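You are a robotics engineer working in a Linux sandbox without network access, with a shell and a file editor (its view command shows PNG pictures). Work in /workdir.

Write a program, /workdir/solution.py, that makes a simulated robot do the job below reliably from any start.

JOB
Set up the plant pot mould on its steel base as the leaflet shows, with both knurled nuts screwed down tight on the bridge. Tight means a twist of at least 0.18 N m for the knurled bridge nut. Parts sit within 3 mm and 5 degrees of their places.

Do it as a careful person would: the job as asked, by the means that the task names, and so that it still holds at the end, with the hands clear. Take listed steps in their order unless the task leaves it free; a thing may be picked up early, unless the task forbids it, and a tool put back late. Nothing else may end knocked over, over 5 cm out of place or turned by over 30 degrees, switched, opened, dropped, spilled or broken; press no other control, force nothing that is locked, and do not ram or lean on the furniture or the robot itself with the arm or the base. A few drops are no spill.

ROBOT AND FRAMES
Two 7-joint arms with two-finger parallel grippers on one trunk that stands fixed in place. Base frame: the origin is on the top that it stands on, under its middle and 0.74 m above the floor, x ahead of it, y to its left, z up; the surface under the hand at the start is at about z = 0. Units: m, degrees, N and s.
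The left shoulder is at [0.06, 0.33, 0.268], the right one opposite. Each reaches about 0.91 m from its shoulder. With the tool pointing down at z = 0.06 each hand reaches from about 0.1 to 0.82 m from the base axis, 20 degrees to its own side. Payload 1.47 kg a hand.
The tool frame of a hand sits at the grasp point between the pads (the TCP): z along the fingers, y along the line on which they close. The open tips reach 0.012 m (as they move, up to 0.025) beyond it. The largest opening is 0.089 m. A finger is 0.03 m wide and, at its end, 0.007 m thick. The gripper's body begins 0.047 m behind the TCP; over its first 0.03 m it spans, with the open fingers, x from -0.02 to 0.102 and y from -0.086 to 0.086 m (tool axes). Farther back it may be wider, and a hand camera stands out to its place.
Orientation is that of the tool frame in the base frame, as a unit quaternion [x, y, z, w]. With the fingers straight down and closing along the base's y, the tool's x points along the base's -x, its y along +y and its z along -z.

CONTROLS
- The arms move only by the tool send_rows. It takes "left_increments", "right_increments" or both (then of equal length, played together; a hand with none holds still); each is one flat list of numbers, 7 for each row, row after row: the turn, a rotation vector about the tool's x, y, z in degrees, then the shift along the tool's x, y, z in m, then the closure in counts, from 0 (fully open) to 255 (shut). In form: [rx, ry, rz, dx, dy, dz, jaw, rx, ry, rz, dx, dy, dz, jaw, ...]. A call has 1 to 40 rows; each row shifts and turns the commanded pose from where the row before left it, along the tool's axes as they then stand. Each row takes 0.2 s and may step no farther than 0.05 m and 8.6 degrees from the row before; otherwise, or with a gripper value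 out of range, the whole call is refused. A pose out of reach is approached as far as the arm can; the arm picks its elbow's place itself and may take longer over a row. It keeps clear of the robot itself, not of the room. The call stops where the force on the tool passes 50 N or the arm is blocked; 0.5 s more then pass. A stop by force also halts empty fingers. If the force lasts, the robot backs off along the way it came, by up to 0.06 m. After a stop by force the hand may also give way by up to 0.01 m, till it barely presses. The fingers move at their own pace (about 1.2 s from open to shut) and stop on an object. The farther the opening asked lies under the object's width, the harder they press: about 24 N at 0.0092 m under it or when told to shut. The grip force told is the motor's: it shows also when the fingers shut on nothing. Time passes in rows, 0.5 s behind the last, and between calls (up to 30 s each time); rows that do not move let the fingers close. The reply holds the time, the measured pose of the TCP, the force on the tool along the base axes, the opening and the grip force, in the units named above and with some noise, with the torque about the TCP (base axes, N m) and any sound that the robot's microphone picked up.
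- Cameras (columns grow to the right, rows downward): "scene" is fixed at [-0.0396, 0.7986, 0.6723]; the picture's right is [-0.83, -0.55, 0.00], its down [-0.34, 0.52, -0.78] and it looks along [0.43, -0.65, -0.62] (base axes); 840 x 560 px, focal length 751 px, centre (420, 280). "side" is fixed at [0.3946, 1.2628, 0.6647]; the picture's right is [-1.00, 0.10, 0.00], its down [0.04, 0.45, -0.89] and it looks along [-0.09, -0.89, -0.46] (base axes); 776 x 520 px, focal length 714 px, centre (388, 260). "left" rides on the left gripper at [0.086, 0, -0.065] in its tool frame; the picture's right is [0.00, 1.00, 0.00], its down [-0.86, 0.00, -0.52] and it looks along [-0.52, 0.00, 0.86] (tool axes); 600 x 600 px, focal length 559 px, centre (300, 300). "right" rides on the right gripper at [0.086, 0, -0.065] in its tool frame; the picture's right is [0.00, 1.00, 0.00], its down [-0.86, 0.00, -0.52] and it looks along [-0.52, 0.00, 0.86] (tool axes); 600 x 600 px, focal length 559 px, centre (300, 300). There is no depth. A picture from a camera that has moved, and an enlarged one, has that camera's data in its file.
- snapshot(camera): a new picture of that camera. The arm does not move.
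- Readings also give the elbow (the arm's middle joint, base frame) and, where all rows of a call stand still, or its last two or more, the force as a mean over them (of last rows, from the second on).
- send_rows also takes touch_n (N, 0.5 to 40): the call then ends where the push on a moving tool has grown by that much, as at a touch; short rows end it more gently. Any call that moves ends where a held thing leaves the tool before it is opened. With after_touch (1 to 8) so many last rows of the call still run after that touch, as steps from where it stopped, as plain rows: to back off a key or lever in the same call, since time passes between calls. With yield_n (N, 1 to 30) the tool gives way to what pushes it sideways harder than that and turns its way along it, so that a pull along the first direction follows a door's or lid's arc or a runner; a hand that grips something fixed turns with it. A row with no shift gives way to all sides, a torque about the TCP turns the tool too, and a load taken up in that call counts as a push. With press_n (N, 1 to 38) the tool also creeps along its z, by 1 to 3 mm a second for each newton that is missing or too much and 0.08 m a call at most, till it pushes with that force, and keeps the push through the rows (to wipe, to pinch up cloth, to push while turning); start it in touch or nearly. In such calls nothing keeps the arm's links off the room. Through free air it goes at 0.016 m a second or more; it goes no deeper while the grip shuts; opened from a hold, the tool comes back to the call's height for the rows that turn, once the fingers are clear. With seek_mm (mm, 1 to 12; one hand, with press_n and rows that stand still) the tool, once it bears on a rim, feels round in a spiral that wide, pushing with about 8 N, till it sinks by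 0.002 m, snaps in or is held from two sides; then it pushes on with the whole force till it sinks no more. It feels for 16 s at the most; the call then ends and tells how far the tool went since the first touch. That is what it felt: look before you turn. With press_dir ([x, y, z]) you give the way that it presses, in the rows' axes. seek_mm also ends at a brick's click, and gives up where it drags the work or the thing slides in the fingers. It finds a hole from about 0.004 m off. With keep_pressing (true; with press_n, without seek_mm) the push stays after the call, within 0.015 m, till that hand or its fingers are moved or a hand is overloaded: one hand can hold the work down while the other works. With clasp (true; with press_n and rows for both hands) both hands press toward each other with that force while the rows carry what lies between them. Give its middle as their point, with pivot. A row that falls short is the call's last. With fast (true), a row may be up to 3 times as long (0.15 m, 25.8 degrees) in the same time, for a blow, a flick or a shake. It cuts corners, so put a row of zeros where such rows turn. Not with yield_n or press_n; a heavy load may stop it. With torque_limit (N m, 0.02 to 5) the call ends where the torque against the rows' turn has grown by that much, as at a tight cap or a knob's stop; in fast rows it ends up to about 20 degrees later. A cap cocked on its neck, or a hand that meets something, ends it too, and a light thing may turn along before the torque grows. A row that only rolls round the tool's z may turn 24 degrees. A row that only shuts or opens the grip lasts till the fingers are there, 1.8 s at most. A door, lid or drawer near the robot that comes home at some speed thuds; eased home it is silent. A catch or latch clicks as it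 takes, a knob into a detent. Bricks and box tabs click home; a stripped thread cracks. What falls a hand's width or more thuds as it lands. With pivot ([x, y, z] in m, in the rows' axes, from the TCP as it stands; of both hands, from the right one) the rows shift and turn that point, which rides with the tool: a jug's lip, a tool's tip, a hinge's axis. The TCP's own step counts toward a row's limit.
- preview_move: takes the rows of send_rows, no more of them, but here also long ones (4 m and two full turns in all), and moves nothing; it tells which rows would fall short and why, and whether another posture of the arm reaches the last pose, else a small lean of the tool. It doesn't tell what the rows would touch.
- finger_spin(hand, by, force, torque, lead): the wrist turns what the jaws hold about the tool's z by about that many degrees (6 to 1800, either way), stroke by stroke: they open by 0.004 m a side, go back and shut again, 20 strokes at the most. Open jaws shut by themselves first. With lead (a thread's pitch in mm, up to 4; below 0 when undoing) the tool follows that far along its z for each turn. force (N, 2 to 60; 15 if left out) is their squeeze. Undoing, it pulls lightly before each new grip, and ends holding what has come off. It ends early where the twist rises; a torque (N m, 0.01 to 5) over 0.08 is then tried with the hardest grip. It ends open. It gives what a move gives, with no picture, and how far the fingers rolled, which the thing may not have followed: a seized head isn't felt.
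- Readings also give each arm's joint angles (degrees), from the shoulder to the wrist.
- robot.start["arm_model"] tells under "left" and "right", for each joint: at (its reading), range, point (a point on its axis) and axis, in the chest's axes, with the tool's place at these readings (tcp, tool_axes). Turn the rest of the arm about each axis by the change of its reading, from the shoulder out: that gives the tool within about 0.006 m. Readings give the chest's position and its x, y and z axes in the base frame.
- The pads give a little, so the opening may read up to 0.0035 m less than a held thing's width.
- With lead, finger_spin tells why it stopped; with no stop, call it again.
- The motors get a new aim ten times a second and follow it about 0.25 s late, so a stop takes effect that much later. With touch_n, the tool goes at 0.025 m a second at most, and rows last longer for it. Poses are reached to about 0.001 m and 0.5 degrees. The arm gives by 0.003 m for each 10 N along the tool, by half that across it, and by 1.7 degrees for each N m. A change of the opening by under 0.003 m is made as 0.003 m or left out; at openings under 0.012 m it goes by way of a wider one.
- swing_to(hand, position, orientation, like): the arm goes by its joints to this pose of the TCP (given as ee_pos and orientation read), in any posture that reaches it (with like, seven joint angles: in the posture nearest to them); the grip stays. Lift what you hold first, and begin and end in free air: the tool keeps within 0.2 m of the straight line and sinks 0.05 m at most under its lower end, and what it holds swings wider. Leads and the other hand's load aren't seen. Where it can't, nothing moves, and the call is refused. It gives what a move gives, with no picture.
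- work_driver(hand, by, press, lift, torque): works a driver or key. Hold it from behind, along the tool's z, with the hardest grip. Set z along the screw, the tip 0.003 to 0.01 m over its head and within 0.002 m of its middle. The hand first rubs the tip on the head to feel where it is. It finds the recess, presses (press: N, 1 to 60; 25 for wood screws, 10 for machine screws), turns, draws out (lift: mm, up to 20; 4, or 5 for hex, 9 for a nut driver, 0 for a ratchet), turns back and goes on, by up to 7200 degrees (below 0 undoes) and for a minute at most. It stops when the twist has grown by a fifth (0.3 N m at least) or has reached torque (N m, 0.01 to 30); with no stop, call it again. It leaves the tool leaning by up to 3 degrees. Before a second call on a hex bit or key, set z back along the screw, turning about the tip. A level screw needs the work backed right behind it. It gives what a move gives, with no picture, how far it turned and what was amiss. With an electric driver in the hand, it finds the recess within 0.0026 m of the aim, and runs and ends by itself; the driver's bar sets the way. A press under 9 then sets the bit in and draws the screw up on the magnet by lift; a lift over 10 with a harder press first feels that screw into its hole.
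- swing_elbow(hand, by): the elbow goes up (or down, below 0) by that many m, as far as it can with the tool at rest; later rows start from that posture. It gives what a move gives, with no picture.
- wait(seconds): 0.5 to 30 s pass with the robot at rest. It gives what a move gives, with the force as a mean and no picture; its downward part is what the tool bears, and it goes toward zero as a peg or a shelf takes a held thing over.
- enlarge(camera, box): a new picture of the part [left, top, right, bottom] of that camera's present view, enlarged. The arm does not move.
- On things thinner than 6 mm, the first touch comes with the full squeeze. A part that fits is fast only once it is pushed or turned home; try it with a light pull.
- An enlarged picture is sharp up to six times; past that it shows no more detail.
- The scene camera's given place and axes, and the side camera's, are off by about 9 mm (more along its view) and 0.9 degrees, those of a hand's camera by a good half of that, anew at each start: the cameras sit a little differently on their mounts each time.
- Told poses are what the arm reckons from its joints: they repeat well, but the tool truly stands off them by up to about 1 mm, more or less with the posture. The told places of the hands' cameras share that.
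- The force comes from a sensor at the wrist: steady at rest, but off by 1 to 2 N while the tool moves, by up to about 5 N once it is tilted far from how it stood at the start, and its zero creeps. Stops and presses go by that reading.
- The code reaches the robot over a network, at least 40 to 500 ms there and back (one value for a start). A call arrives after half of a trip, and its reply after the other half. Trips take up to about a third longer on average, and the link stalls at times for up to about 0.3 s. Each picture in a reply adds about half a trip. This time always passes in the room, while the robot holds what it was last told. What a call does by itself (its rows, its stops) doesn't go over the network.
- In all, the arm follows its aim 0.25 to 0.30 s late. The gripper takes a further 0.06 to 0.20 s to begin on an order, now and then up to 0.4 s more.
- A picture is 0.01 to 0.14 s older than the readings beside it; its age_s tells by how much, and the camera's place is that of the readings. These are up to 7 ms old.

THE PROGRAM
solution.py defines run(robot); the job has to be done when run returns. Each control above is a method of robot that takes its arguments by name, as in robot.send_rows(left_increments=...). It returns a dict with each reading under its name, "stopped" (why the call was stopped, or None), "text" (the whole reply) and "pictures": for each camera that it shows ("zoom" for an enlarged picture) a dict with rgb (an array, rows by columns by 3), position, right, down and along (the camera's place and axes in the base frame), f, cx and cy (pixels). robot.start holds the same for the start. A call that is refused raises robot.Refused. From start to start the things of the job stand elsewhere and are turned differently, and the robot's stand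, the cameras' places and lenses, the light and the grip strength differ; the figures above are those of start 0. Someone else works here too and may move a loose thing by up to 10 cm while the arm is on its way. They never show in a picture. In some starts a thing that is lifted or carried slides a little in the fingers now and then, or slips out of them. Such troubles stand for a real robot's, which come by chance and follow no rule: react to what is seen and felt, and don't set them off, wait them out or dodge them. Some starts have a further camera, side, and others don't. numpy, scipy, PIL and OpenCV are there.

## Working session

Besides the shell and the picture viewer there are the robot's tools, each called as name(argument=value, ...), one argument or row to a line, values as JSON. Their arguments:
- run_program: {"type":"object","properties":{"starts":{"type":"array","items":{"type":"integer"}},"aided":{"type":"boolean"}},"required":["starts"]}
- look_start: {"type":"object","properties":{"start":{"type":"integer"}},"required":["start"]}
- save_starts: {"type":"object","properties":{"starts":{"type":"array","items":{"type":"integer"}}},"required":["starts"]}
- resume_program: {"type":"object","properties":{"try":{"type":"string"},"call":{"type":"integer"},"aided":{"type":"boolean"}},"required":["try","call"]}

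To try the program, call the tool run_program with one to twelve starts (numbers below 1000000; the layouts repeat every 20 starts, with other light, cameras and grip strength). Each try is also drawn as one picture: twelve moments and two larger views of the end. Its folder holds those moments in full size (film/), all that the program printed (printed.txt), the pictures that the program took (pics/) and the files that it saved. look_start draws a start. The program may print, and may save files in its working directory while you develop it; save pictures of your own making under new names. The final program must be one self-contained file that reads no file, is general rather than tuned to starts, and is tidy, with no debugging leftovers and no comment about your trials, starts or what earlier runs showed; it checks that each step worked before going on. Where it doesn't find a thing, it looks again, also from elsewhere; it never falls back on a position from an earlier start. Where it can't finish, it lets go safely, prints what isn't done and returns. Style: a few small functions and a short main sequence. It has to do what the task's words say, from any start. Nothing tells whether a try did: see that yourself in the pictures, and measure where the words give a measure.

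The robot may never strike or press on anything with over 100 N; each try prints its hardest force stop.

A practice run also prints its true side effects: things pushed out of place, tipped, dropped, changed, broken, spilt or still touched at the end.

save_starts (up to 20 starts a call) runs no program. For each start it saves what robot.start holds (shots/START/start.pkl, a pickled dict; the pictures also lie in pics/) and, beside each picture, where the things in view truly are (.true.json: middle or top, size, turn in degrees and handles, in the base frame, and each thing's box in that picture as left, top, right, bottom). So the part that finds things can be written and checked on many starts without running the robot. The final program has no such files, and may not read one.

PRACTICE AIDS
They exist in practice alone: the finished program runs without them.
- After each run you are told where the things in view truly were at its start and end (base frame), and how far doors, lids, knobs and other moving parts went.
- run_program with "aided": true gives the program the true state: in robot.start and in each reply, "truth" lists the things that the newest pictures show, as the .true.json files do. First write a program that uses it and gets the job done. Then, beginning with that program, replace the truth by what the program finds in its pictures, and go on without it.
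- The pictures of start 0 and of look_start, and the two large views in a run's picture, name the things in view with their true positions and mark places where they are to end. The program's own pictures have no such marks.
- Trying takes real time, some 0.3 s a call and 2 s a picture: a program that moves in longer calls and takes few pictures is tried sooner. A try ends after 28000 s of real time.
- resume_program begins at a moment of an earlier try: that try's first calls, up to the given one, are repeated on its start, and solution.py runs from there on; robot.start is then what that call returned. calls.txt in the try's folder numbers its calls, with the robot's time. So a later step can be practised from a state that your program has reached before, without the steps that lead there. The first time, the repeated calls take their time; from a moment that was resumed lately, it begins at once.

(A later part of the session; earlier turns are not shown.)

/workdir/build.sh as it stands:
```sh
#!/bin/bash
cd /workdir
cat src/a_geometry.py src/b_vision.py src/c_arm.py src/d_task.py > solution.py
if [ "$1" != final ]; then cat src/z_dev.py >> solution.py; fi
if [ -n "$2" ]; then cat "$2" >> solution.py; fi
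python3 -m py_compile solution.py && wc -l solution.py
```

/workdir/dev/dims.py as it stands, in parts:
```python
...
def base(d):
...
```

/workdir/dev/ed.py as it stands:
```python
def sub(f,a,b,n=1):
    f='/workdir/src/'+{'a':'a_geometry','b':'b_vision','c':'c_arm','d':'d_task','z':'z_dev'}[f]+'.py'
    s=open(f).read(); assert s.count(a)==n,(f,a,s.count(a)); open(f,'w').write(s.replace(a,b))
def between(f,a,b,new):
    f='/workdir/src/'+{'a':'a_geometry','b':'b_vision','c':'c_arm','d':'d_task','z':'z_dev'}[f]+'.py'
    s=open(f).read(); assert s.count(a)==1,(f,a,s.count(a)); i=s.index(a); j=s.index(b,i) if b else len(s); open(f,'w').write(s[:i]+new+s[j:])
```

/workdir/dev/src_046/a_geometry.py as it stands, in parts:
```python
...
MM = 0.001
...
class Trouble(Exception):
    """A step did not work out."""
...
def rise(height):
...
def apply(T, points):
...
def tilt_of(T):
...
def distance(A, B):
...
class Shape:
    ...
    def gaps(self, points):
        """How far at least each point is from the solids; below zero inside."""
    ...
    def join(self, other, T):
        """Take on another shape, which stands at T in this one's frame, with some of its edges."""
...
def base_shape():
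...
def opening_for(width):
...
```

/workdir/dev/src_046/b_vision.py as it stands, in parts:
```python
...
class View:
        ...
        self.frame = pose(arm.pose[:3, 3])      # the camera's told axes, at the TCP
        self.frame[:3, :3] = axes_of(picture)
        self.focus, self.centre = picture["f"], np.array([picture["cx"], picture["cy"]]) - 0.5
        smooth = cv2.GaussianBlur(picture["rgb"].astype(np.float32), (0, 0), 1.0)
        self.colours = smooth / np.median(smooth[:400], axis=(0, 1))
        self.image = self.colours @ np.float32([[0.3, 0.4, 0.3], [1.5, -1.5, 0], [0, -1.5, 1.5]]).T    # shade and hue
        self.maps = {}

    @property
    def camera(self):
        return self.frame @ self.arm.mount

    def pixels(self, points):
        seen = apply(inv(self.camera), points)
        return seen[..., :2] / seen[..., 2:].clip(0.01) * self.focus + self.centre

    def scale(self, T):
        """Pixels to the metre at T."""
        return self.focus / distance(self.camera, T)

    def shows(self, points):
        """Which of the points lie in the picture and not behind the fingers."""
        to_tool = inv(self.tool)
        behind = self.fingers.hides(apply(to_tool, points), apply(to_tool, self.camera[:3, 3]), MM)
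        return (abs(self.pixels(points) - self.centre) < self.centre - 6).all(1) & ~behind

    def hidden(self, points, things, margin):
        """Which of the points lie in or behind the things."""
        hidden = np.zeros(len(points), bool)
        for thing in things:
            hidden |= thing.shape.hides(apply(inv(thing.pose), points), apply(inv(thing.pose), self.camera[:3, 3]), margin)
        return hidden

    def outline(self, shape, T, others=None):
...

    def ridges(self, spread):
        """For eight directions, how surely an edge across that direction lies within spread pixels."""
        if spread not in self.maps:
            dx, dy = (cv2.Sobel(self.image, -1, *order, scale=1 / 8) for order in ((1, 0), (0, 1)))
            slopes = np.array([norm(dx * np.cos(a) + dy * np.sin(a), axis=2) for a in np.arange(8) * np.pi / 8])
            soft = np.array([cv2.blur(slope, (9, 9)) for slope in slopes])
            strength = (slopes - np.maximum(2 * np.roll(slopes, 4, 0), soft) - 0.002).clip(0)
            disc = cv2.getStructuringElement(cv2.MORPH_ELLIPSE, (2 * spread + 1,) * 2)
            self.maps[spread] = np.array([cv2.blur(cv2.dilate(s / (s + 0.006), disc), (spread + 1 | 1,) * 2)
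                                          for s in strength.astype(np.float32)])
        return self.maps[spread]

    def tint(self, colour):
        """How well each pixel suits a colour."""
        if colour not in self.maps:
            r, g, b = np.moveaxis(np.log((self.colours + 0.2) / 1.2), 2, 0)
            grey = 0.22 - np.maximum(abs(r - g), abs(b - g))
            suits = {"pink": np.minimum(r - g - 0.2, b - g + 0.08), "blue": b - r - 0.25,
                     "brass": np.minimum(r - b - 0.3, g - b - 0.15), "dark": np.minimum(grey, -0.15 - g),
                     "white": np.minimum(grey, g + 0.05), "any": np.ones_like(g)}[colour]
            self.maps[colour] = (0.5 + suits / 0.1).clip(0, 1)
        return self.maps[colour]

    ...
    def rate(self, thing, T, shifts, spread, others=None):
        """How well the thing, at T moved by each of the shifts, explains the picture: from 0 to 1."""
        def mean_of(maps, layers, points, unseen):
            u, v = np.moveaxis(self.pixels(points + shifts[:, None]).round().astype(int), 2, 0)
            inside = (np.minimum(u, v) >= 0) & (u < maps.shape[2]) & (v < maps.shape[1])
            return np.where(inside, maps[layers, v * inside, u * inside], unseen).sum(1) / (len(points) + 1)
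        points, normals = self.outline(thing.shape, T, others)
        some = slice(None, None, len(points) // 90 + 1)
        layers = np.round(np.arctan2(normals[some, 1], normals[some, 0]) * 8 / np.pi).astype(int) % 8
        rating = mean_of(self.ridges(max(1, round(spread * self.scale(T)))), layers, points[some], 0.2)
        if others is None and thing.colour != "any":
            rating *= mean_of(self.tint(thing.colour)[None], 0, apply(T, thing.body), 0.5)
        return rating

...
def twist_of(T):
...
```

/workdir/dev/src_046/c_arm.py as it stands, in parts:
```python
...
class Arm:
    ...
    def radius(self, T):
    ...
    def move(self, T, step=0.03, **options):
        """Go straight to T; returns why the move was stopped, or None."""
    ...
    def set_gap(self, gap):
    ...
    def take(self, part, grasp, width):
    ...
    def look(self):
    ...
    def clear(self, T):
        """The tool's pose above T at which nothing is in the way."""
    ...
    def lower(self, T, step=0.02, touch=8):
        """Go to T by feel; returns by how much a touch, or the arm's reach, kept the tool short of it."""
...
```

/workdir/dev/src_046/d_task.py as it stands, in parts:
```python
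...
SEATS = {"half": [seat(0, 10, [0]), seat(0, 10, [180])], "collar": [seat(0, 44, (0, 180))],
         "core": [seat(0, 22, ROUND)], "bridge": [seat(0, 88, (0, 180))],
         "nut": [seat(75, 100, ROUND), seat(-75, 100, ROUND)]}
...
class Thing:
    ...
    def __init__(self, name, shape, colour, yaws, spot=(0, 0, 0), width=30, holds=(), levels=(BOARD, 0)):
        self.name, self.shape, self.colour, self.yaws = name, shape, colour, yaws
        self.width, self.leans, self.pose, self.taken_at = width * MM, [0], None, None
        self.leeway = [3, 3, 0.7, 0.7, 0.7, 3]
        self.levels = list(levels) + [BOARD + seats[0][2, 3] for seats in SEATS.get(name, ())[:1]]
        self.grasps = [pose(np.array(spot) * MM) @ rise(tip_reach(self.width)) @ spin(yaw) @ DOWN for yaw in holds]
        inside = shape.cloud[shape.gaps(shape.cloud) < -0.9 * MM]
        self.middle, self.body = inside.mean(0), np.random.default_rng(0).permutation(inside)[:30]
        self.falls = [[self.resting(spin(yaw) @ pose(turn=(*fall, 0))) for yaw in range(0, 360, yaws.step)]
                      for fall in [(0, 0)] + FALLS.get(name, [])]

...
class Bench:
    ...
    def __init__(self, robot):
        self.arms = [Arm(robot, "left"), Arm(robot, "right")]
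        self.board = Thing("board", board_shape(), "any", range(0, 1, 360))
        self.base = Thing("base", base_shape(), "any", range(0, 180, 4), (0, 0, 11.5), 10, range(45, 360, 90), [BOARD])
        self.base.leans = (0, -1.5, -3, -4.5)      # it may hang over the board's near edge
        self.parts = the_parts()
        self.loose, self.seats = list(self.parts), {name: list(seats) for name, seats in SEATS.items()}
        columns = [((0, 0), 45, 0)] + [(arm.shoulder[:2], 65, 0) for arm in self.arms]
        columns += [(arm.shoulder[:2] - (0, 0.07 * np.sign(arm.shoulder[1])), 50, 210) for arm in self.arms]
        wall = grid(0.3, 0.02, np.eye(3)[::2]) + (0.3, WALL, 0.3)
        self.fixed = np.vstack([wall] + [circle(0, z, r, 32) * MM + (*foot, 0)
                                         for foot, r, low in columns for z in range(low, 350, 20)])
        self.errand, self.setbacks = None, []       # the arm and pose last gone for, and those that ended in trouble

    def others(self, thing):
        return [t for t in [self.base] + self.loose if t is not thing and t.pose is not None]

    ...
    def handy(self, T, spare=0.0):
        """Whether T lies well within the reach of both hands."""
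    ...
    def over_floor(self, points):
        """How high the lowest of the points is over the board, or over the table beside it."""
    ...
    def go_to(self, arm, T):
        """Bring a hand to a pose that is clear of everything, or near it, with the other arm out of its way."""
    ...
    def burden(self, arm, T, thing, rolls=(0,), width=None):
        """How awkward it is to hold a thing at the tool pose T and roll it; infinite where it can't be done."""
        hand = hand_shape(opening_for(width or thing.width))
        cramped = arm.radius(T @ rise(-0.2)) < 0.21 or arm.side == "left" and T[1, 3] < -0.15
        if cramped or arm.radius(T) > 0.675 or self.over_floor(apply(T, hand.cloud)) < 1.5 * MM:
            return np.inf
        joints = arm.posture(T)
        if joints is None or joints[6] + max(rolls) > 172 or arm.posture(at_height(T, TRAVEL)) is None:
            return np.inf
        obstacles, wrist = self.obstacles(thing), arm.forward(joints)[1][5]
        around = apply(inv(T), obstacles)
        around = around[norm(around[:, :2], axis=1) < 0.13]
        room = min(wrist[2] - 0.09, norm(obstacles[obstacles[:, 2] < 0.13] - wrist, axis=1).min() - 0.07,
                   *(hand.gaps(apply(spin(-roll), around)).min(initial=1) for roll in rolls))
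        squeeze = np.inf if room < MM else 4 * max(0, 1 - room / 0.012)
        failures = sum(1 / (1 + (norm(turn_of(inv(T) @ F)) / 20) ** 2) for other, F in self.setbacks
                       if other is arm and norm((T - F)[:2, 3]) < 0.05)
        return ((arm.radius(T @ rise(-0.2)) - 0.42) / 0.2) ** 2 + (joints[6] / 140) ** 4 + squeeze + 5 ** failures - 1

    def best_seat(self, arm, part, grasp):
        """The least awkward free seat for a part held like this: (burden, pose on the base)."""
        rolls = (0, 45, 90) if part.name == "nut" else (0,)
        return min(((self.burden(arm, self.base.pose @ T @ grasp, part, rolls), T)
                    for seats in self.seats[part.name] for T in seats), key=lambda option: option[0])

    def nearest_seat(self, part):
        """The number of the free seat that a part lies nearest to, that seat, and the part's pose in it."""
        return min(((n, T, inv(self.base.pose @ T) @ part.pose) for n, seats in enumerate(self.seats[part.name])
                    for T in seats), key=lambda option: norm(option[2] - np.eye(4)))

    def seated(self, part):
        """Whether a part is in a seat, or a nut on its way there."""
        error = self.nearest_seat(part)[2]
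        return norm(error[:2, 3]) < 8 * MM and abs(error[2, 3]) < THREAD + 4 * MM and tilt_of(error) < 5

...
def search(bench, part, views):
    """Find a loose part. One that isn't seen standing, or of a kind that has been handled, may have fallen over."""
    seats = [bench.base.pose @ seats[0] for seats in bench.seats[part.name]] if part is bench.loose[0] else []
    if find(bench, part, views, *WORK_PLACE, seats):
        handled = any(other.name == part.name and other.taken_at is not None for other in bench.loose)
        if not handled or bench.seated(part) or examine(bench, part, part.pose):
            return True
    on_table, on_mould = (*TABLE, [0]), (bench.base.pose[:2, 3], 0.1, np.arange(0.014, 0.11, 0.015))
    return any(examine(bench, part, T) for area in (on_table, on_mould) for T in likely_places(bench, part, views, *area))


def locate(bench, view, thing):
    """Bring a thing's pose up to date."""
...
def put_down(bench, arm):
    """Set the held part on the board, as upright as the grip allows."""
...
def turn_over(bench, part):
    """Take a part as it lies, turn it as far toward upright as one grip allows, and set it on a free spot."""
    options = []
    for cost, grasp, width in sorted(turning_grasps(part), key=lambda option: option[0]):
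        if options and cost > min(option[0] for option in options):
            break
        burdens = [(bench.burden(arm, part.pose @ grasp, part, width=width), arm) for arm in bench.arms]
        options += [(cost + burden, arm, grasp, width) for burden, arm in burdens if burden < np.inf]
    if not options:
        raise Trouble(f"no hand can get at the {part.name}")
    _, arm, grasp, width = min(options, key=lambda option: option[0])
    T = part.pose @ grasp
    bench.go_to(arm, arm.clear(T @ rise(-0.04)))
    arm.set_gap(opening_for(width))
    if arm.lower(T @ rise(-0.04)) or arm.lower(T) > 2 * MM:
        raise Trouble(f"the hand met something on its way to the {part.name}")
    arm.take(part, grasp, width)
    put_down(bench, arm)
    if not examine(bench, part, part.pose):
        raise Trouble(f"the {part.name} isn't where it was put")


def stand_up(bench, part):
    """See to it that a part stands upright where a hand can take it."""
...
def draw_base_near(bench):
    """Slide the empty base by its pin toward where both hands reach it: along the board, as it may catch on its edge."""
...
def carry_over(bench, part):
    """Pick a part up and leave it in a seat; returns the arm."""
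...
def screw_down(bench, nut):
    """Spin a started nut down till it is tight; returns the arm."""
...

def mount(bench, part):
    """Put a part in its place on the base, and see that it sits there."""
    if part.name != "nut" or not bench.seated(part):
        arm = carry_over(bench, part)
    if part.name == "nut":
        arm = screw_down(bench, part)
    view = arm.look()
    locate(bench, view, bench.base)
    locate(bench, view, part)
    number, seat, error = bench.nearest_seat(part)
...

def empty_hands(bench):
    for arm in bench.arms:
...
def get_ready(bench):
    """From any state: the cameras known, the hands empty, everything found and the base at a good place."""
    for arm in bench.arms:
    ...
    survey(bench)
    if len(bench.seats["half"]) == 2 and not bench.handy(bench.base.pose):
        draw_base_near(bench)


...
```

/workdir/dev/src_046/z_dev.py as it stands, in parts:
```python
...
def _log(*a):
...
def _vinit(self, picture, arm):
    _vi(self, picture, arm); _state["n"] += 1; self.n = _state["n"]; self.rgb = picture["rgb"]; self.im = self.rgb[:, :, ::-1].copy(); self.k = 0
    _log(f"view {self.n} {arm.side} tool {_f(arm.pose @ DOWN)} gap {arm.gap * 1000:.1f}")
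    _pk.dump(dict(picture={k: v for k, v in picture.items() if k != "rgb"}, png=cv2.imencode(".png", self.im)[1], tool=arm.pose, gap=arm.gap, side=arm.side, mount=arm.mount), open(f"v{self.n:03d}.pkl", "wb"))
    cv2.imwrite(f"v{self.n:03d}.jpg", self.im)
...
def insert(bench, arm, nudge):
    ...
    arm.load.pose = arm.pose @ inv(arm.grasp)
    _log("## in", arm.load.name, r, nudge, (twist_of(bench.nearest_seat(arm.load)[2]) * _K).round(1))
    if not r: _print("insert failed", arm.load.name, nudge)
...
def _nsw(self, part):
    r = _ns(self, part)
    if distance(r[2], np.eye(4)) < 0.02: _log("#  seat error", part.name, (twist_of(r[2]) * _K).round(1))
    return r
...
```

```bash
cd /workdir; grep -v "  fit v" runs/048_start45/log.txt | awk -F'[[s]' '($2>=590 && $2<=830)' | grep -v "settle.* q 0.[012]" | cut -c1-260
```

```text
[607s 957r]   right at [218.  137.8 123. ] yaw -100.2 tilt [0.2  1.37] F [-6.1 -6.4  9.8] gap 24.0 J [60, 12, 11, 120, -1, 48, -8] ['the right tool went since the first touch: [0.0011, -0.0012, -0.0006]']
[607s 957r] #  seat error bridge [-0.6 -0.1 -0.4  1.6 -0.1 -0.7]
[607s 957r] ## in bridge True (0, 0) [-0.6 -0.1 -0.4  1.6 -0.1 -0.7]
[609s 960r]   right at [218.  137.7 122.9] yaw -100.2 tilt [0.2  1.37] F [ 0.5  0.1 -0.2] gap 37.6 J [60, 12, 11, 120, -1, 48, -8] 
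[611s 961r]   right at [221.5 138.  159.1] yaw -100.2 tilt [-0.06  1.14] F [ 0.8  0.  -0.2] gap 37.6 J [59, 10, 12, 117, -1, 54, -8] 
[612s 962r]   right at [221.6 138.  159.1] yaw -100.2 tilt [-0.06  1.14] F [ 0.7  0.  -0.4] gap 37.6 J [59, 10, 12, 117, -1, 54, -8] 
[612s 963r] view 58 right tool [221.6 138.  159.1] yaw -100.2 tilt [-0.06  1.14] gap 37.6
[612s 963r]    settle v58 base q 0.46 [217.2 139.2   9. ] yaw 80.5 tilt [ 0.33 -0.11] by [ 0.2  0.6 -0.   0.1 -0.3 -0.2]
[612s 964r]    settle v58 bridge q 0.84 [217.4 137.9  97.2] yaw 80.3 tilt [ 0.03 -0.29] by [-0.2 -0.1  0.6 -1.7  0.1  0.3]
[612s 964r] #  seat error bridge [-0.7 -0.5  0.2 -0.2  0.3 -0.2]
[617s 968r]   right at [221.1 136.9 269.7] yaw -100.1 tilt [-0.06  1.14] F [0.6 0.5 0. ] gap 37.6 J [58, 4, 13, 106, 0, 71, -9] 
[619s 969r]   right at [345.5 -18.8 270.3] yaw -119.9 tilt [0.18 0.37] F [ 1.3  0.1 -0.3] gap 37.6 J [46, -10, 2, 121, 1, 69, -13] 
[620s 970r]   right at [345.  -17.7 270.2] yaw -119.9 tilt [-0.06  0.1 ] F [ 1.  -0.1 -0.1] gap 42.4 J [46, -10, 2, 121, 0, 69, -13] 
[622s 970r]   right at [345.  -17.7 270.2] yaw -119.9 tilt [-0.06  0.1 ] F [ 1.2  0.  -0.3] gap 42.4 J [46, -10, 2, 121, 0, 69, -13] 
[622s 971r] view 59 right tool [345.  -17.7 270.2] yaw -119.9 tilt [-0.06  0.1 ] gap 42.4
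[622s 972r]    settle v59 nut q 0.76 [345.5 -18.6   9.1] yaw -0.0 tilt [0.05 0.03] by [ 0.5 -0.7  0.2  0.1  0.   0. ]
[632s 977r]   right at [345.7 -18.1  57.2] yaw -119.9 tilt [-0.02  0.26] F [0.9 0.3 0.1] gap 42.4 J [44, 9, 3, 138, -1, 33, -12] 
[633s 977r]   right at [345.8 -18.   57.5] yaw -119.9 tilt [-0.06  0.1 ] F [0.7 0.2 0.1] gap 42.4 J [44, 9, 3, 138, -1, 33, -12] 
[633s 978r] view 60 right tool [345.8 -18.   57.5] yaw -119.9 tilt [-0.06  0.1 ] gap 42.4
[633s 979r]    settle v60 nut q 0.80 [345.4 -18.6   9.2] yaw -0.0 tilt [-0.04  0.02] by [-0.1 -0.   0.1 -0.1 -0.  -0. ]
[636s 980r]   right at [345.5 -18.8  36.3] yaw -120.4 tilt [ 0.37 -0.18] F [ 0.6  0.5 -0.2] gap 42.4 J [44, 12, 3, 139, -1, 29, -11] 
[636s 980r] ## take nut right 0.028
[638s 982r]   right at [345.4 -18.8  36.4] yaw -120.4 tilt [ 0.37 -0.18] F [ 0.4  0.6 -0.3] gap 28.0 J [44, 12, 3, 139, -1, 29, -11] 
[641s 988r]   left at [364.2 542.3 330. ] yaw -145.0 tilt [ 0.03 -0.11] F [ 0.1 -0.4 -0.2] gap 88.8 J [-34, -21, 0, 121, 0, 80, 0] 
[644s 990r]   right at [345.6 -19.3 172.3] yaw -120.4 tilt [ 0.37 -0.18] F [ 0.6  0.1 -0.7] gap 28.0 J [43, -5, 4, 133, 0, 52, -13] 
[646s 992r]   right at [278.4  30.  172.2] yaw -110.1 tilt [ 0.17 -0.44] F [ 1.   0.3 -0.6] gap 28.0 J [49, -6, 10, 133, 1, 52, -12] 
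[647s 994r]   right at [204.7  64.3 170.7] yaw -99.8 tilt [ 0.12 -0.5 ] F [ 0.4 -0.2 -0.9] gap 0.0 J [54, -6, 16, 133, 1, 52, -11] ['heard: thud', 'stopped in row 5 (right hand): the held thing left the tool; the commanded pose is now the measured one']
[649s 995r]   right at [204.6  64.6 170.4] yaw -99.8 tilt [ 0.19 -0.59] F [ 0.7 -0.2 -0.1] gap 14.1 J [54, -6, 16, 133, 2, 52, -11] 
[651s 997r]   right at [204.3  64.1 211.2] yaw -99.8 tilt [ 0.36 -0.6 ] F [ 0.9  0.1 -0.6] gap 14.1 J [54, -9, 16, 129, 2, 59, -12] 
[651s 997r] ## SAY Looking again: the nut isn't in the fingers.
[652s 998r]   right at [204.   63.5 270.4] yaw -99.8 tilt [ 0.19 -0.59] F [ 0.3  0.  -0.3] gap 14.1 J [53, -12, 16, 122, 3, 69, -13] 
[655s 1000r]   right at [ 430.1 -328.9  330.3] yaw 180.0 tilt [-0.11  0.  ] F [ 0.6  0.  -0.6] gap 14.1 J [0, -21, 0, 121, 0, 80, 0] 
[658s 1001r]   left at [468.6 421.5 330.1] yaw -179.8 tilt [-0.12  0.23] F [ 0.1 -0.8  0.1] gap 88.8 J [-13, -12, 0, 112, 0, 79, -12] 
[659s 1002r]   left at [468.7 421.4 330.1] yaw -179.8 tilt [-0.12  0.23] F [ 0.6 -0.9 -0.6] gap 88.8 J [-13, -12, 0, 112, 0, 79, -12] 
[659s 1003r] view 61 left tool [468.7 421.4 330.1] yaw -179.8 tilt [-0.12  0.23] gap 88.8
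[662s 1005r]   left at [470.  181.6 329.6] yaw -179.9 tilt [ 0.   -0.11] F [ 0.  -0.4 -0.5] gap 88.8 J [20, -8, 0, 110, 0, 79, 20] 
[663s 1006r]   left at [469.9 181.5 329.6] yaw -179.9 tilt [ 0.   -0.11] F [-0.1 -0.5 -0.2] gap 88.8 J [20, -8, 0, 110, 0, 79, 20] 
[663s 1007r] view 62 left tool [469.9 181.5 329.6] yaw -179.9 tilt [ 0.   -0.11] gap 88.8
[667s 1009r]   left at [364.1 541.5 330. ] yaw -145.1 tilt [-0.11 -0.03] F [ 0.1 -0.9  0.1] gap 88.8 J [-34, -21, -1, 121, 0, 80, 0] 
[668s 1010r]   right at [ 469.9 -148.3  329.7] yaw -179.9 tilt [-0.34  0.11] F [ 0.4 -0.1 -0.4] gap 14.1 J [22, -6, 2, 107, 0, 79, 24] 
[672s 1011r]   right at [ 470.2 -149.4  329.7] yaw 180.0 tilt [-0.11  0.  ] F [ 0.6 -0.2 -0.6] gap 88.8 J [22, -6, 2, 107, 0, 79, 24] 
[673s 1012r]   right at [ 470.2 -149.4  329.7] yaw 180.0 tilt [-0.11  0.  ] F [ 0.7 -0.3 -0.5] gap 88.8 J [22, -6, 2, 107, 0, 79, 24] 
[673s 1013r] view 63 right tool [ 470.2 -149.4  329.7] yaw 180.0 tilt [-0.11  0.  ] gap 88.8
[675s 1015r]   right at [469.3  61.  330.1] yaw -179.9 tilt [-0.23  0.11] F [ 0.9  0.  -0.4] gap 88.8 J [42, 18, 2, 76, -1, 85, 44] 
[677s 1016r]   right at [469.9  59.9 330.4] yaw 180.0 tilt [-0.11  0.  ] F [ 1.  -0.2 -0.3] gap 88.8 J [42, 18, 2, 77, -1, 85, 44] 
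[677s 1017r] view 64 right tool [469.9  59.9 330.4] yaw 180.0 tilt [-0.11  0.  ] gap 88.8
[677s 1018r]    settle v63 nut q 0.79 [ 460.5 -113.3    9. ] yaw 0.0 tilt [0. 0.] by [-0.9 -0.6  0.   0.   0.  -0. ]
[677s 1019r]    settle v64 nut q 0.85 [ 461.4 -112.8    9.1] yaw 0.0 tilt [-0.01 -0.  ] by [-0.  -0.1  0.   0.   0.   0. ]
[677s 1039r]    settle v62 base q 0.68 [216.1 139.7   8.6] yaw 80.0 tilt [0.06 0.87] by [-0.9  3.8 -0.4  0.9  0.1 -0. ]
[677s 1040r]    settle v64 base q 0.59 [215.5 137.1   8.8] yaw 80.7 tilt [0.09 0.68] by [ 1.3  4.8 -0.2  0.7  0.   0.7]
[677s 1044r]    settle v62 base q 0.67 [216.1 139.8   8.6] yaw 80.0 tilt [0.07 0.86] by [ 0.4  1.2 -0.4  0.9  0.4 -0.5]
[677s 1045r]    settle v64 base q 0.59 [215.5 137.2   8.8] yaw 80.8 tilt [0.09 0.73] by [-2.3  1.4 -0.2  0.8  0.4  0.3]
[677s 1045r] #  find base [216.1 139.7   8.6] yaw 80.0 tilt [0.06 0.87]
[677s 1046r] #  find nut NOT FOUND
[709s 1064r]   right at [ 429.1 -330.2  330. ] yaw 180.0 tilt [0. 0.] F [ 0.8  0.  -0.1] gap 88.8 J [0, -21, 0, 121, 0, 80, 0] 
[713s 1067r]   left at [226.2  15.2 270.1] yaw -122.3 tilt [35.26 18.36] F [ 0.1 -1.1 -1.4] gap 88.8 J [62, 11, 0, 98, 0, 111, 120] 
[715s 1068r]   left at [226.4  14.8 270.1] yaw -122.3 tilt [35.59 18.52] F [ 0.2 -1.1 -1.6] gap 41.9 J [62, 11, 0, 98, 0, 111, 120] 
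[718s 1069r]   left at [226.6  15.6  62.4] yaw -122.3 tilt [35.75 18.76] F [ 0.  -1.1 -1.8] gap 41.9 J [61, 26, 1, 113, -1, 81, 120] 
[719s 1070r]   left at [226.6  15.9  62.7] yaw -122.3 tilt [35.54 18.63] F [ 0.3 -0.9 -1.7] gap 41.9 J [61, 26, 1, 114, -1, 81, 120] 
[719s 1071r] view 65 left tool [226.6  15.9  62.7] yaw -122.3 tilt [35.54 18.63] gap 41.9
[723s 1074r]   left at [226.9  15.2  62.8] yaw 117.8 tilt [35.11 18.56] F [ 0.  -0.4 -0.9] gap 41.9 J [43, 27, 21, 114, -8, 81, 7] 
[725s 1074r]   left at [227.1  15.7  62.2] yaw 118.1 tilt [35.32 18.66] F [ 0.1 -1.2 -1.4] gap 41.9 J [43, 27, 20, 114, -8, 81, 7] 
[725s 1076r] view 66 left tool [227.1  15.7  62.2] yaw 118.1 tilt [35.32 18.66] gap 41.9
[730s 1078r]   left at [225.4  15.1  62.7] yaw -2.6 tilt [35.52 18.63] F [ 0.1 -1.4 -1.6] gap 41.9 J [26, 32, 40, 113, -16, 83, -106] 
[731s 1079r]   left at [225.7  15.   62.8] yaw -2.3 tilt [35.48 18.59] F [ 0.3 -1.  -1.6] gap 41.9 J [26, 32, 40, 113, -16, 83, -106] 
[731s 1080r] view 67 left tool [225.7  15.   62.8] yaw -2.3 tilt [35.48 18.59] gap 41.9
[731s 1095r] ## lie v65 nut q 0.65 middle [223.7  52.9  32.5] up [0.01 0.   1.  ] tilt 1 lowest 24.5
[764s 1214r]   left at [225.2  16.3 269.8] yaw -2.3 tilt [35.34 18.58] F [ 0.3 -0.8 -1.6] gap 41.9 J [21, 15, 46, 98, -6, 111, -112] 
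[768s 1216r]   left at [242.2  37.4 269.9] yaw 137.6 tilt [20.32 22.85] F [ 0.1 -1.  -0.7] gap 41.9 J [41, 0, 12, 110, 6, 101, 11] 
[769s 1217r]   left at [242.1  37.3 269.7] yaw 137.5 tilt [20.48 22.88] F [ 0.1 -0.9 -1. ] gap 41.9 J [41, 0, 12, 110, 6, 101, 10] 
[777s 1221r]   left at [241.5  37.9  84. ] yaw 137.5 tilt [20.48 22.88] F [ 0.3 -1.1 -1. ] gap 41.9 J [41, 13, 13, 126, 4, 71, 10] 
[780s 1223r]   left at [227.2  49.6  52.9] yaw 137.4 tilt [20.5  22.89] F [-0.1 -0.9  1. ] gap 41.9 J [41, 15, 14, 131, 4, 65, 10] ["stopped in row 3 (left hand): the force on the tool changed by as much as was asked; the commanded pose now lies on the row's l
[780s 1223r] ## SAY Looking again: the hand met something on its way to the nut.
[783s 1225r]   left at [228.  50. 270.] yaw 137.5 tilt [20.33 22.82] F [ 0.2 -1.4 -0.7] gap 41.9 J [39, -4, 14, 114, 7, 100, 10] 
[786s 1226r]   left at [470.1 419.1 329. ] yaw -180.0 tilt [0.23 0.23] F [ 0.1 -0.3 -0.1] gap 41.9 J [-11, -12, -1, 112, 0, 79, -12] 
[788s 1228r]   left at [469.4 420.1 330.7] yaw -180.0 tilt [0.23 0.11] F [ 0.1 -0.9 -0.4] gap 88.8 J [-11, -12, -1, 112, 0, 79, -12] 
[790s 1228r]   left at [469.4 420.1 330.6] yaw -180.0 tilt [0.23 0.11] F [-0.1 -0.5 -0.3] gap 88.8 J [-11, -12, -1, 112, 0, 79, -12] 
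[790s 1229r] view 68 left tool [469.4 420.1 330.6] yaw -180.0 tilt [0.23 0.11] gap 88.8
[793s 1231r]   left at [469.7 181.1 330.2] yaw -180.0 tilt [0.23 0.11] F [-0.3 -0.4 -0.4] gap 88.8 J [19, -8, 1, 109, 0, 79, 20] 
[794s 1231r]   left at [469.7 181.  330.2] yaw -180.0 tilt [0.23 0.11] F [-0.3 -0.7 -0.2] gap 88.8 J [19, -8, 1, 109, 0, 79, 20] 
[794s 1232r] view 69 left tool [469.7 181.  330.2] yaw -180.0 tilt [0.23 0.11] gap 88.8
[798s 1234r]   left at [363.6 542.5 329.9] yaw -145.2 tilt [-0.07  0.22] F [-0.2 -0.4 -0.4] gap 88.8 J [-34, -21, -1, 121, 0, 80, 0] 
[800s 1235r]   right at [ 469.7 -151.5  329.8] yaw 180.0 tilt [-0.11  0.  ] F [ 0.5  0.1 -0.3] gap 88.8 J [21, -6, 2, 107, 0, 79, 23] 
[802s 1236r]   right at [ 469.6 -151.4  329.8] yaw 180.0 tilt [-0.11  0.  ] F [ 0.5  0.  -0.3] gap 88.8 J [21, -6, 2, 107, 0, 79, 23] 
[802s 1237r] view 70 right tool [ 469.6 -151.4  329.8] yaw 180.0 tilt [-0.11  0.  ] gap 88.8
[804s 1238r]   right at [470.7  59.4 330.6] yaw 180.0 tilt [-0.11  0.  ] F [ 1.2 -0.2 -0.6] gap 88.8 J [43, 18, 1, 76, 0, 85, 44] 
[806s 1239r]   right at [470.3  59.6 329.7] yaw 180.0 tilt [-0.11  0.  ] F [ 1.1 -0.2 -0.7] gap 88.8 J [43, 18, 1, 77, 0, 85, 44] 
[806s 1240r] view 71 right tool [470.3  59.6 329.7] yaw 180.0 tilt [-0.11  0.  ] gap 88.8
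[806s 1241r]    settle v70 nut q 0.78 [ 460.2 -113.2    9. ] yaw 0.0 tilt [ 0.01 -0.01] by [-1.2 -0.4 -0.1  0.  -0.   0. ]
[806s 1242r]    settle v71 nut q 0.83 [ 461.3 -112.7    9. ] yaw 0.0 tilt [-0.02 -0.  ] by [-0.1  0.1 -0.1 -0.  -0.   0. ]
[806s 1264r]    settle v69 base q 0.58 [216.4 139.6   8.9] yaw 80.0 tilt [0.03 0.46] by [-0.2 -1.4 -0.1  0.5  0.  -0. ]
[806s 1265r]    settle v71 base q 0.53 [216.  137.1   9. ] yaw 80.7 tilt [0.01 0.43] by [ 2.2 -0.6 -0.   0.4  0.1  0.7]
[806s 1267r]    settle v69 base q 0.66 [216.  139.6   9.1] yaw 80.0 tilt [0.09 0.89] by [-0.1  0.1  0.5  0.  -0.   0. ]
[806s 1267r]    settle v71 base q 0.53 [216.  137.1   9. ] yaw 80.7 tilt [0.02 0.42] by [-2.7 -0.3  0.4 -0.4 -0.   0.7]
[806s 1267r] #  find base [216.  139.6   9.1] yaw 80.0 tilt [0.09 0.89]
[806s 1268r] #  find nut NOT FOUND
```

```bash
cd /workdir/dev; python3 - <<'E'
from ed import *
between('b','''    def ridges(self, spread):''','''    def tint(self''','''    @functools.cached_property
    def sharpness(self):
        """For eight directions, how surely an edge across that direction lies at each pixel: from 0 to 255."""
        dx, dy = (cv2.Sobel(self.image, -1, *order, scale=1 / 8) for order in ((1, 0), (0, 1)))
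        slopes = [norm(dx * np.cos(a) + dy * np.sin(a), axis=2) for a in np.arange(8, dtype=np.float32) * np.pi / 8]
        strengths = ((slope - np.maximum(2 * slopes[i - 4], cv2.blur(slope, (9, 9))) - 0.002).clip(0)
                     for i, slope in enumerate(slopes))
        return [np.uint8(255 * s / (s + 0.006) + 0.5) for s in strengths]

    def ridges(self, spread):
        """The same for an edge within spread pixels."""
        if spread not in self.maps:
            disc = cv2.getStructuringElement(cv2.MORPH_ELLIPSE, (2 * spread + 1,) * 2)
            self.maps[spread] = np.array([cv2.blur(cv2.dilate(s, disc), (spread + 1 | 1,) * 2) for s in self.sharpness])
        return self.maps[spread]

''')
sub('b','''layers, points[some], 0.2)
''','''layers, points[some], 50) / 255
''')
# seats
sub('d','''self.pose, self.taken_at = width * MM, [0], None, None
''','''self.pose, self.taken_at = width * MM, [0], None, None
        self.seat = self.lookout = None         # once it is mounted: its seat, and the arm and pose that it was checked from
''')
sub('d','''        self.loose, self.seats = list(self.parts), {name: list(seats) for name, seats in SEATS.items()}
''','')
sub('d','''    def others(self, thing):''','''    @property
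    def loose(self):
        return [part for part in self.parts if part.seat is None]

    @property
    def mounted(self):
        return [part for part in self.parts if part.seat is not None]

    def set_seat(self, part, seat):
        """From now on count a part as one with the base or, with no seat, as loose."""
        part.seat, self.base.shape = seat, base_shape()
        for part in self.mounted:
            self.base.shape.join(part.shape, part.seat)

    def free_seats(self, part):
        return [seats for seats in SEATS[part.name] if not any(other.seat is T for other in self.mounted for T in seats)]

    def others(self, thing):''')
sub('d','''for seats in self.seats[part.name] for T in seats), key''','''for seats in self.free_seats(part) for T in seats), key''')
between('d','''    def nearest_seat(self, part):''','''    def seated''','''    def nearest_seat(self, part):
        """The free seat that a part lies nearest to, and the part's pose in it."""
        return min(((T, inv(self.base.pose @ T) @ part.pose) for seats in self.free_seats(part) for T in seats),
                   key=lambda option: norm(option[1] - np.eye(4)))

''')
sub('d','self.nearest_seat(part)[2]','self.nearest_seat(part)[1]')
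sub('d','for seats in bench.seats[part.name]] if','for seats in bench.free_seats(part)] if')
sub('d','''if len(bench.seats["half"]) == 2 and not bench.handy(bench.base.pose):
        draw_base_near(bench)
''','''if not bench.mounted and not bench.handy(bench.base.pose):
        draw_base_near(bench)
    if bench.mounted and not bench.seated(bench.loose[0]):
        stand_up(bench, bench.loose[0])
        check_mould(bench)
''')
sub('d','''"""From any state: the cameras known, the hands empty, everything found and the base at a good place."""''','''"""From any state: the cameras known, the hands empty, everything found and the mould in order at a good place."""''')
between('d','''def mount(bench, part):''','''def empty_hands''','''def check_seat(bench, arm, part):
    """Look whether the part under the hand sits in a seat, and count it as mounted if so."""
    view = arm.look()
    locate(bench, view, bench.base)
    locate(bench, view, part)
    seat, error = bench.nearest_seat(part)
    if distance(error, np.eye(4)) > 2.5 * MM or tilt_of(error) > 4:
        raise Trouble(f"the {part.name} doesn't sit right")
    part.lookout = arm, inv(bench.base.pose) @ arm.aim
    bench.set_seat(part, seat)


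def mount(bench, part):
    """Put a part in its place on the base, and see that it sits there."""
    if part.name != "nut" or not bench.seated(part):
        arm = carry_over(bench, part)
    if part.name == "nut":
        arm = screw_down(bench, part)
    check_seat(bench, arm, part)
    bench.setbacks.clear()


def check_mould(bench):
    """See that the parts mounted last haven't been knocked out of their seats."""
    for part in [part for part in bench.mounted if part.name == bench.mounted[-1].name != "nut"]:
        arm, T = part.lookout
        bench.go_to(arm, arm.clear(bench.base.pose @ T))
        arm.set_gap(opening_for(part.width))
        arm.lower(bench.base.pose @ T)
        part.pose = bench.base.pose @ part.seat
        bench.set_seat(part, None)
        check_seat(bench, arm, part)


''')
sub('d','''        if cramped or arm.radius(T) > 0.675 or self.over_floor(apply(T, hand.cloud)) < 1.5 * MM:
            return np.inf
''','''        if cramped or arm.radius(T) > 0.675 or self.over_floor(apply(T, hand.cloud)) < 1.5 * MM:
            return np.inf
        if self.base.shape.gaps(apply(inv(self.base.pose) @ T, hand.corners)).min() < MM:
            return np.inf
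''')
sub('d','''        burdens = [(bench.burden(arm, part.pose @ grasp, part, width=width), arm) for arm in bench.arms]
        options += [(cost + burden, arm, grasp, width) for burden, arm in burdens if burden < np.inf]
''','''        way_out = [rise(z) @ part.pose @ grasp @ rise(-0.04) for z in (0, 0.03, 0.06)]
        for arm in bench.arms:
            burden = bench.burden(arm, part.pose @ grasp, part, width=width)
            if burden < np.inf and all(bench.burden(arm, T, part, width=width) < np.inf for T in way_out):
                options.append((cost + burden, arm, grasp, width))
''')
sub('d','''    arm.take(part, grasp, width)
    put_down(bench, arm)
''','''    arm.take(part, grasp, width)
    arm.move(T @ rise(-0.04), step=0.008)
    put_down(bench, arm)
''')
sub('z','bench.nearest_seat(arm.load)[2]','bench.nearest_seat(arm.load)[1]')
sub('z','''if distance(r[2], np.eye(4)) < 0.02: _log("#  seat error", part.name, (twist_of(r[2]) * _K).round(1))''','''if distance(r[1], np.eye(4)) < 0.02: _log("#  seat error", part.name, (twist_of(r[1]) * _K).round(1))''')
sub('z','''gap {arm.gap * 1000:.1f}")
    _pk''','''gap {arm.gap * 1000:.1f} rss {__import__('resource').getrusage(0).ru_maxrss // 1024}")
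    _pk''')
E
cd ..; ./build.sh dev; cat dev/off.py; cat dev/t28.py | head -40
```

```text
1450 solution.py
"""offline helpers"""
import sys,json,glob,time,pickle,numpy as np,cv2
sys.path.insert(0,'/workdir/dev')
from geo import load
for f in ('a_geometry','b_vision','c_arm','d_task'): exec(open(f'/workdir/src/{f}.py').read())
np.set_printoptions(precision=2,suppress=True,linewidth=200)
K=np.array([1000,1000,1000,1,1,1])
CAM=pose((0.0863,0,-0.0637),(0,-31.15,0))@spin(90)
class FakeArm:
    def __init__(s): s.mount=pose(CAM[:3,3]@CAM[:3,:3]); s.gap=0.0888
def view_of(f,arm=None,gap=0.0888):
    if f.endswith('.pkl'):
        d=pickle.load(open(f,'rb')); p=dict(d['picture'],rgb=cv2.imdecode(d['png'],1)[:,:,::-1].copy())
        if arm is None: arm=FakeArm(); arm.mount=d['mount']
        arm.pose,arm.gap,arm.side=d['tool'],d['gap'],d['side']
    else:
        p=load(f); arm=arm or FakeArm(); arm.gap=gap
        T=pose(p['position']); T[:3,:3]=Rotation.from_matrix(np.c_[p['right'],p['down'],p['along']]).as_matrix()
        arm.pose=T@inv(CAM)
    v=View(p,arm); v.rgb=p['rgb']; return v
def truth(start):
    out={}
    for f in glob.glob(f'/workdir/shots/{start%20}/pics/*.true.json'):
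        for t in json.load(open(f))['things']: out[(t['name'],tuple(t['centre']))]=t
    return list(out.values())
def draw(v,shape,T,k=1,im=None,others=(),crop=None,gamma=0.7):
    im=cv2.resize((255*(v.rgb[:,:,::-1]/255.)**gamma).astype(np.uint8),None,fx=k,fy=k,interpolation=cv2.INTER_CUBIC) if im is None else im
    P,off,w,_=v.matches(shape,T,MM,others); uv=(v.pixels(P)+0.5)*k-0.5
    for u,wi in zip(uv,w): cv2.circle(im,tuple((u*16).round().astype(int)),20,(0,255,0) if wi>0.2 else (0,0,255),-1,cv2.LINE_AA,4)
    if crop:
        u=((uv.min(0)+uv.max(0))/2).astype(int); h=crop//2
        im=np.pad(im,((h,h),(h,h),(0,0)))[u[1]:u[1]+crop,u[0]:u[0]+crop].copy()
    return im
def sheet(tiles,cols):
    tiles=list(tiles)
    while len(tiles)%cols: tiles.append(tiles[0]*0)
    cv2.imwrite('/workdir/dev/a.png',np.vstack([np.hstack(tiles[i:i+cols]) for i in range(0,len(tiles),cols)]))
def origin(t):
    T=pose((*t['centre'][:2],t['foot_top_z'][0]))@spin(t['yaw'])
    return T@pose((0,-0.018,0)) if 'half' in t['name'] else T
def show(T):
    u=upright(T); return f"{(T[:3,3]*1000).round(1)} yaw {turn_of(u)[2]:.1f} tilt {turn_of(T@inv(u))[:2].round(2)}"
from off import *
import off
st=pickle.load(open('/workdir/shots/0/start.pkl','rb'))
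class R: start=st
class Stop(Exception): pass
def job(a):
    name,fall,xy=a
    b=Bench(R); b.board.pose=pose((0.339,0.116,BOARD)); b.base.pose=pose((0.249,0.145,BOARD))@spin(76)
    for p,T in zip(b.loose,[pose((0.28,0.305,BOARD))@spin(20),pose((0.3,-0.058,BOARD))@spin(74),pose((0.435,0.425,BOARD))@spin(-14),pose((0.47,-0.154,BOARD)),pose((0.43,0.116,0.019))@spin(90),pose((0.373,-0.056,BOARD)),pose((0.397,-0.213,BOARD))]): p.pose=T
    part=[p for p in b.loose if p.name==name][0]
    out=[]
    for yaw in (0,70,160,250):
        part.pose=pose((*xy,BOARD))@part.resting(spin(yaw)@pose(turn=(*fall,0)))
        info=[]
        b.go_to=lambda arm,T: info.append((arm,T))
        for arm in b.arms:
            arm.gap=0; arm.set_gap=lambda g:0; arm.lower=lambda T,**k:0; arm.release=lambda:0
        off.examine=lambda *a:True
        t0=time.time()
        try:
            turn_over(b,part)
            arm,T=info[0]; U=info[1][1]
            out.append(f"{name} {fall} yaw {yaw}: {arm.side} w{arm.width*1000:.0f} slant {tilt_of(T@DOWN):.0f} J{arm.posture(T).round().astype(int).tolist()} -> slant {tilt_of(U@DOWN):.0f} tilt {tilt_of(U@inv(arm.grasp)):.0f} at {U[:2,3]} J{arm.posture(U).round().astype(int).tolist()} {time.time()-t0:.0f}s")
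        except Trouble as e: out.append(f"{name} {fall} yaw {yaw}: {e} {time.time()-t0:.0f}s")
        for arm in b.arms: arm.load=None
    print('\n'.join(out),flush=True)
from multiprocessing import Pool
Pool(2).map(job,[('core',(85,0),(0.45,-0.12)),('nut',(180,0),(0.373,-0.056)),('nut',(180,0),(0.5,0.06)),('nut',(90,0),(0.373,-0.056)),('bridge',(90,0),(0.42,0.28)),('half',(-90,0),(0.3,-0.15))],1)
```

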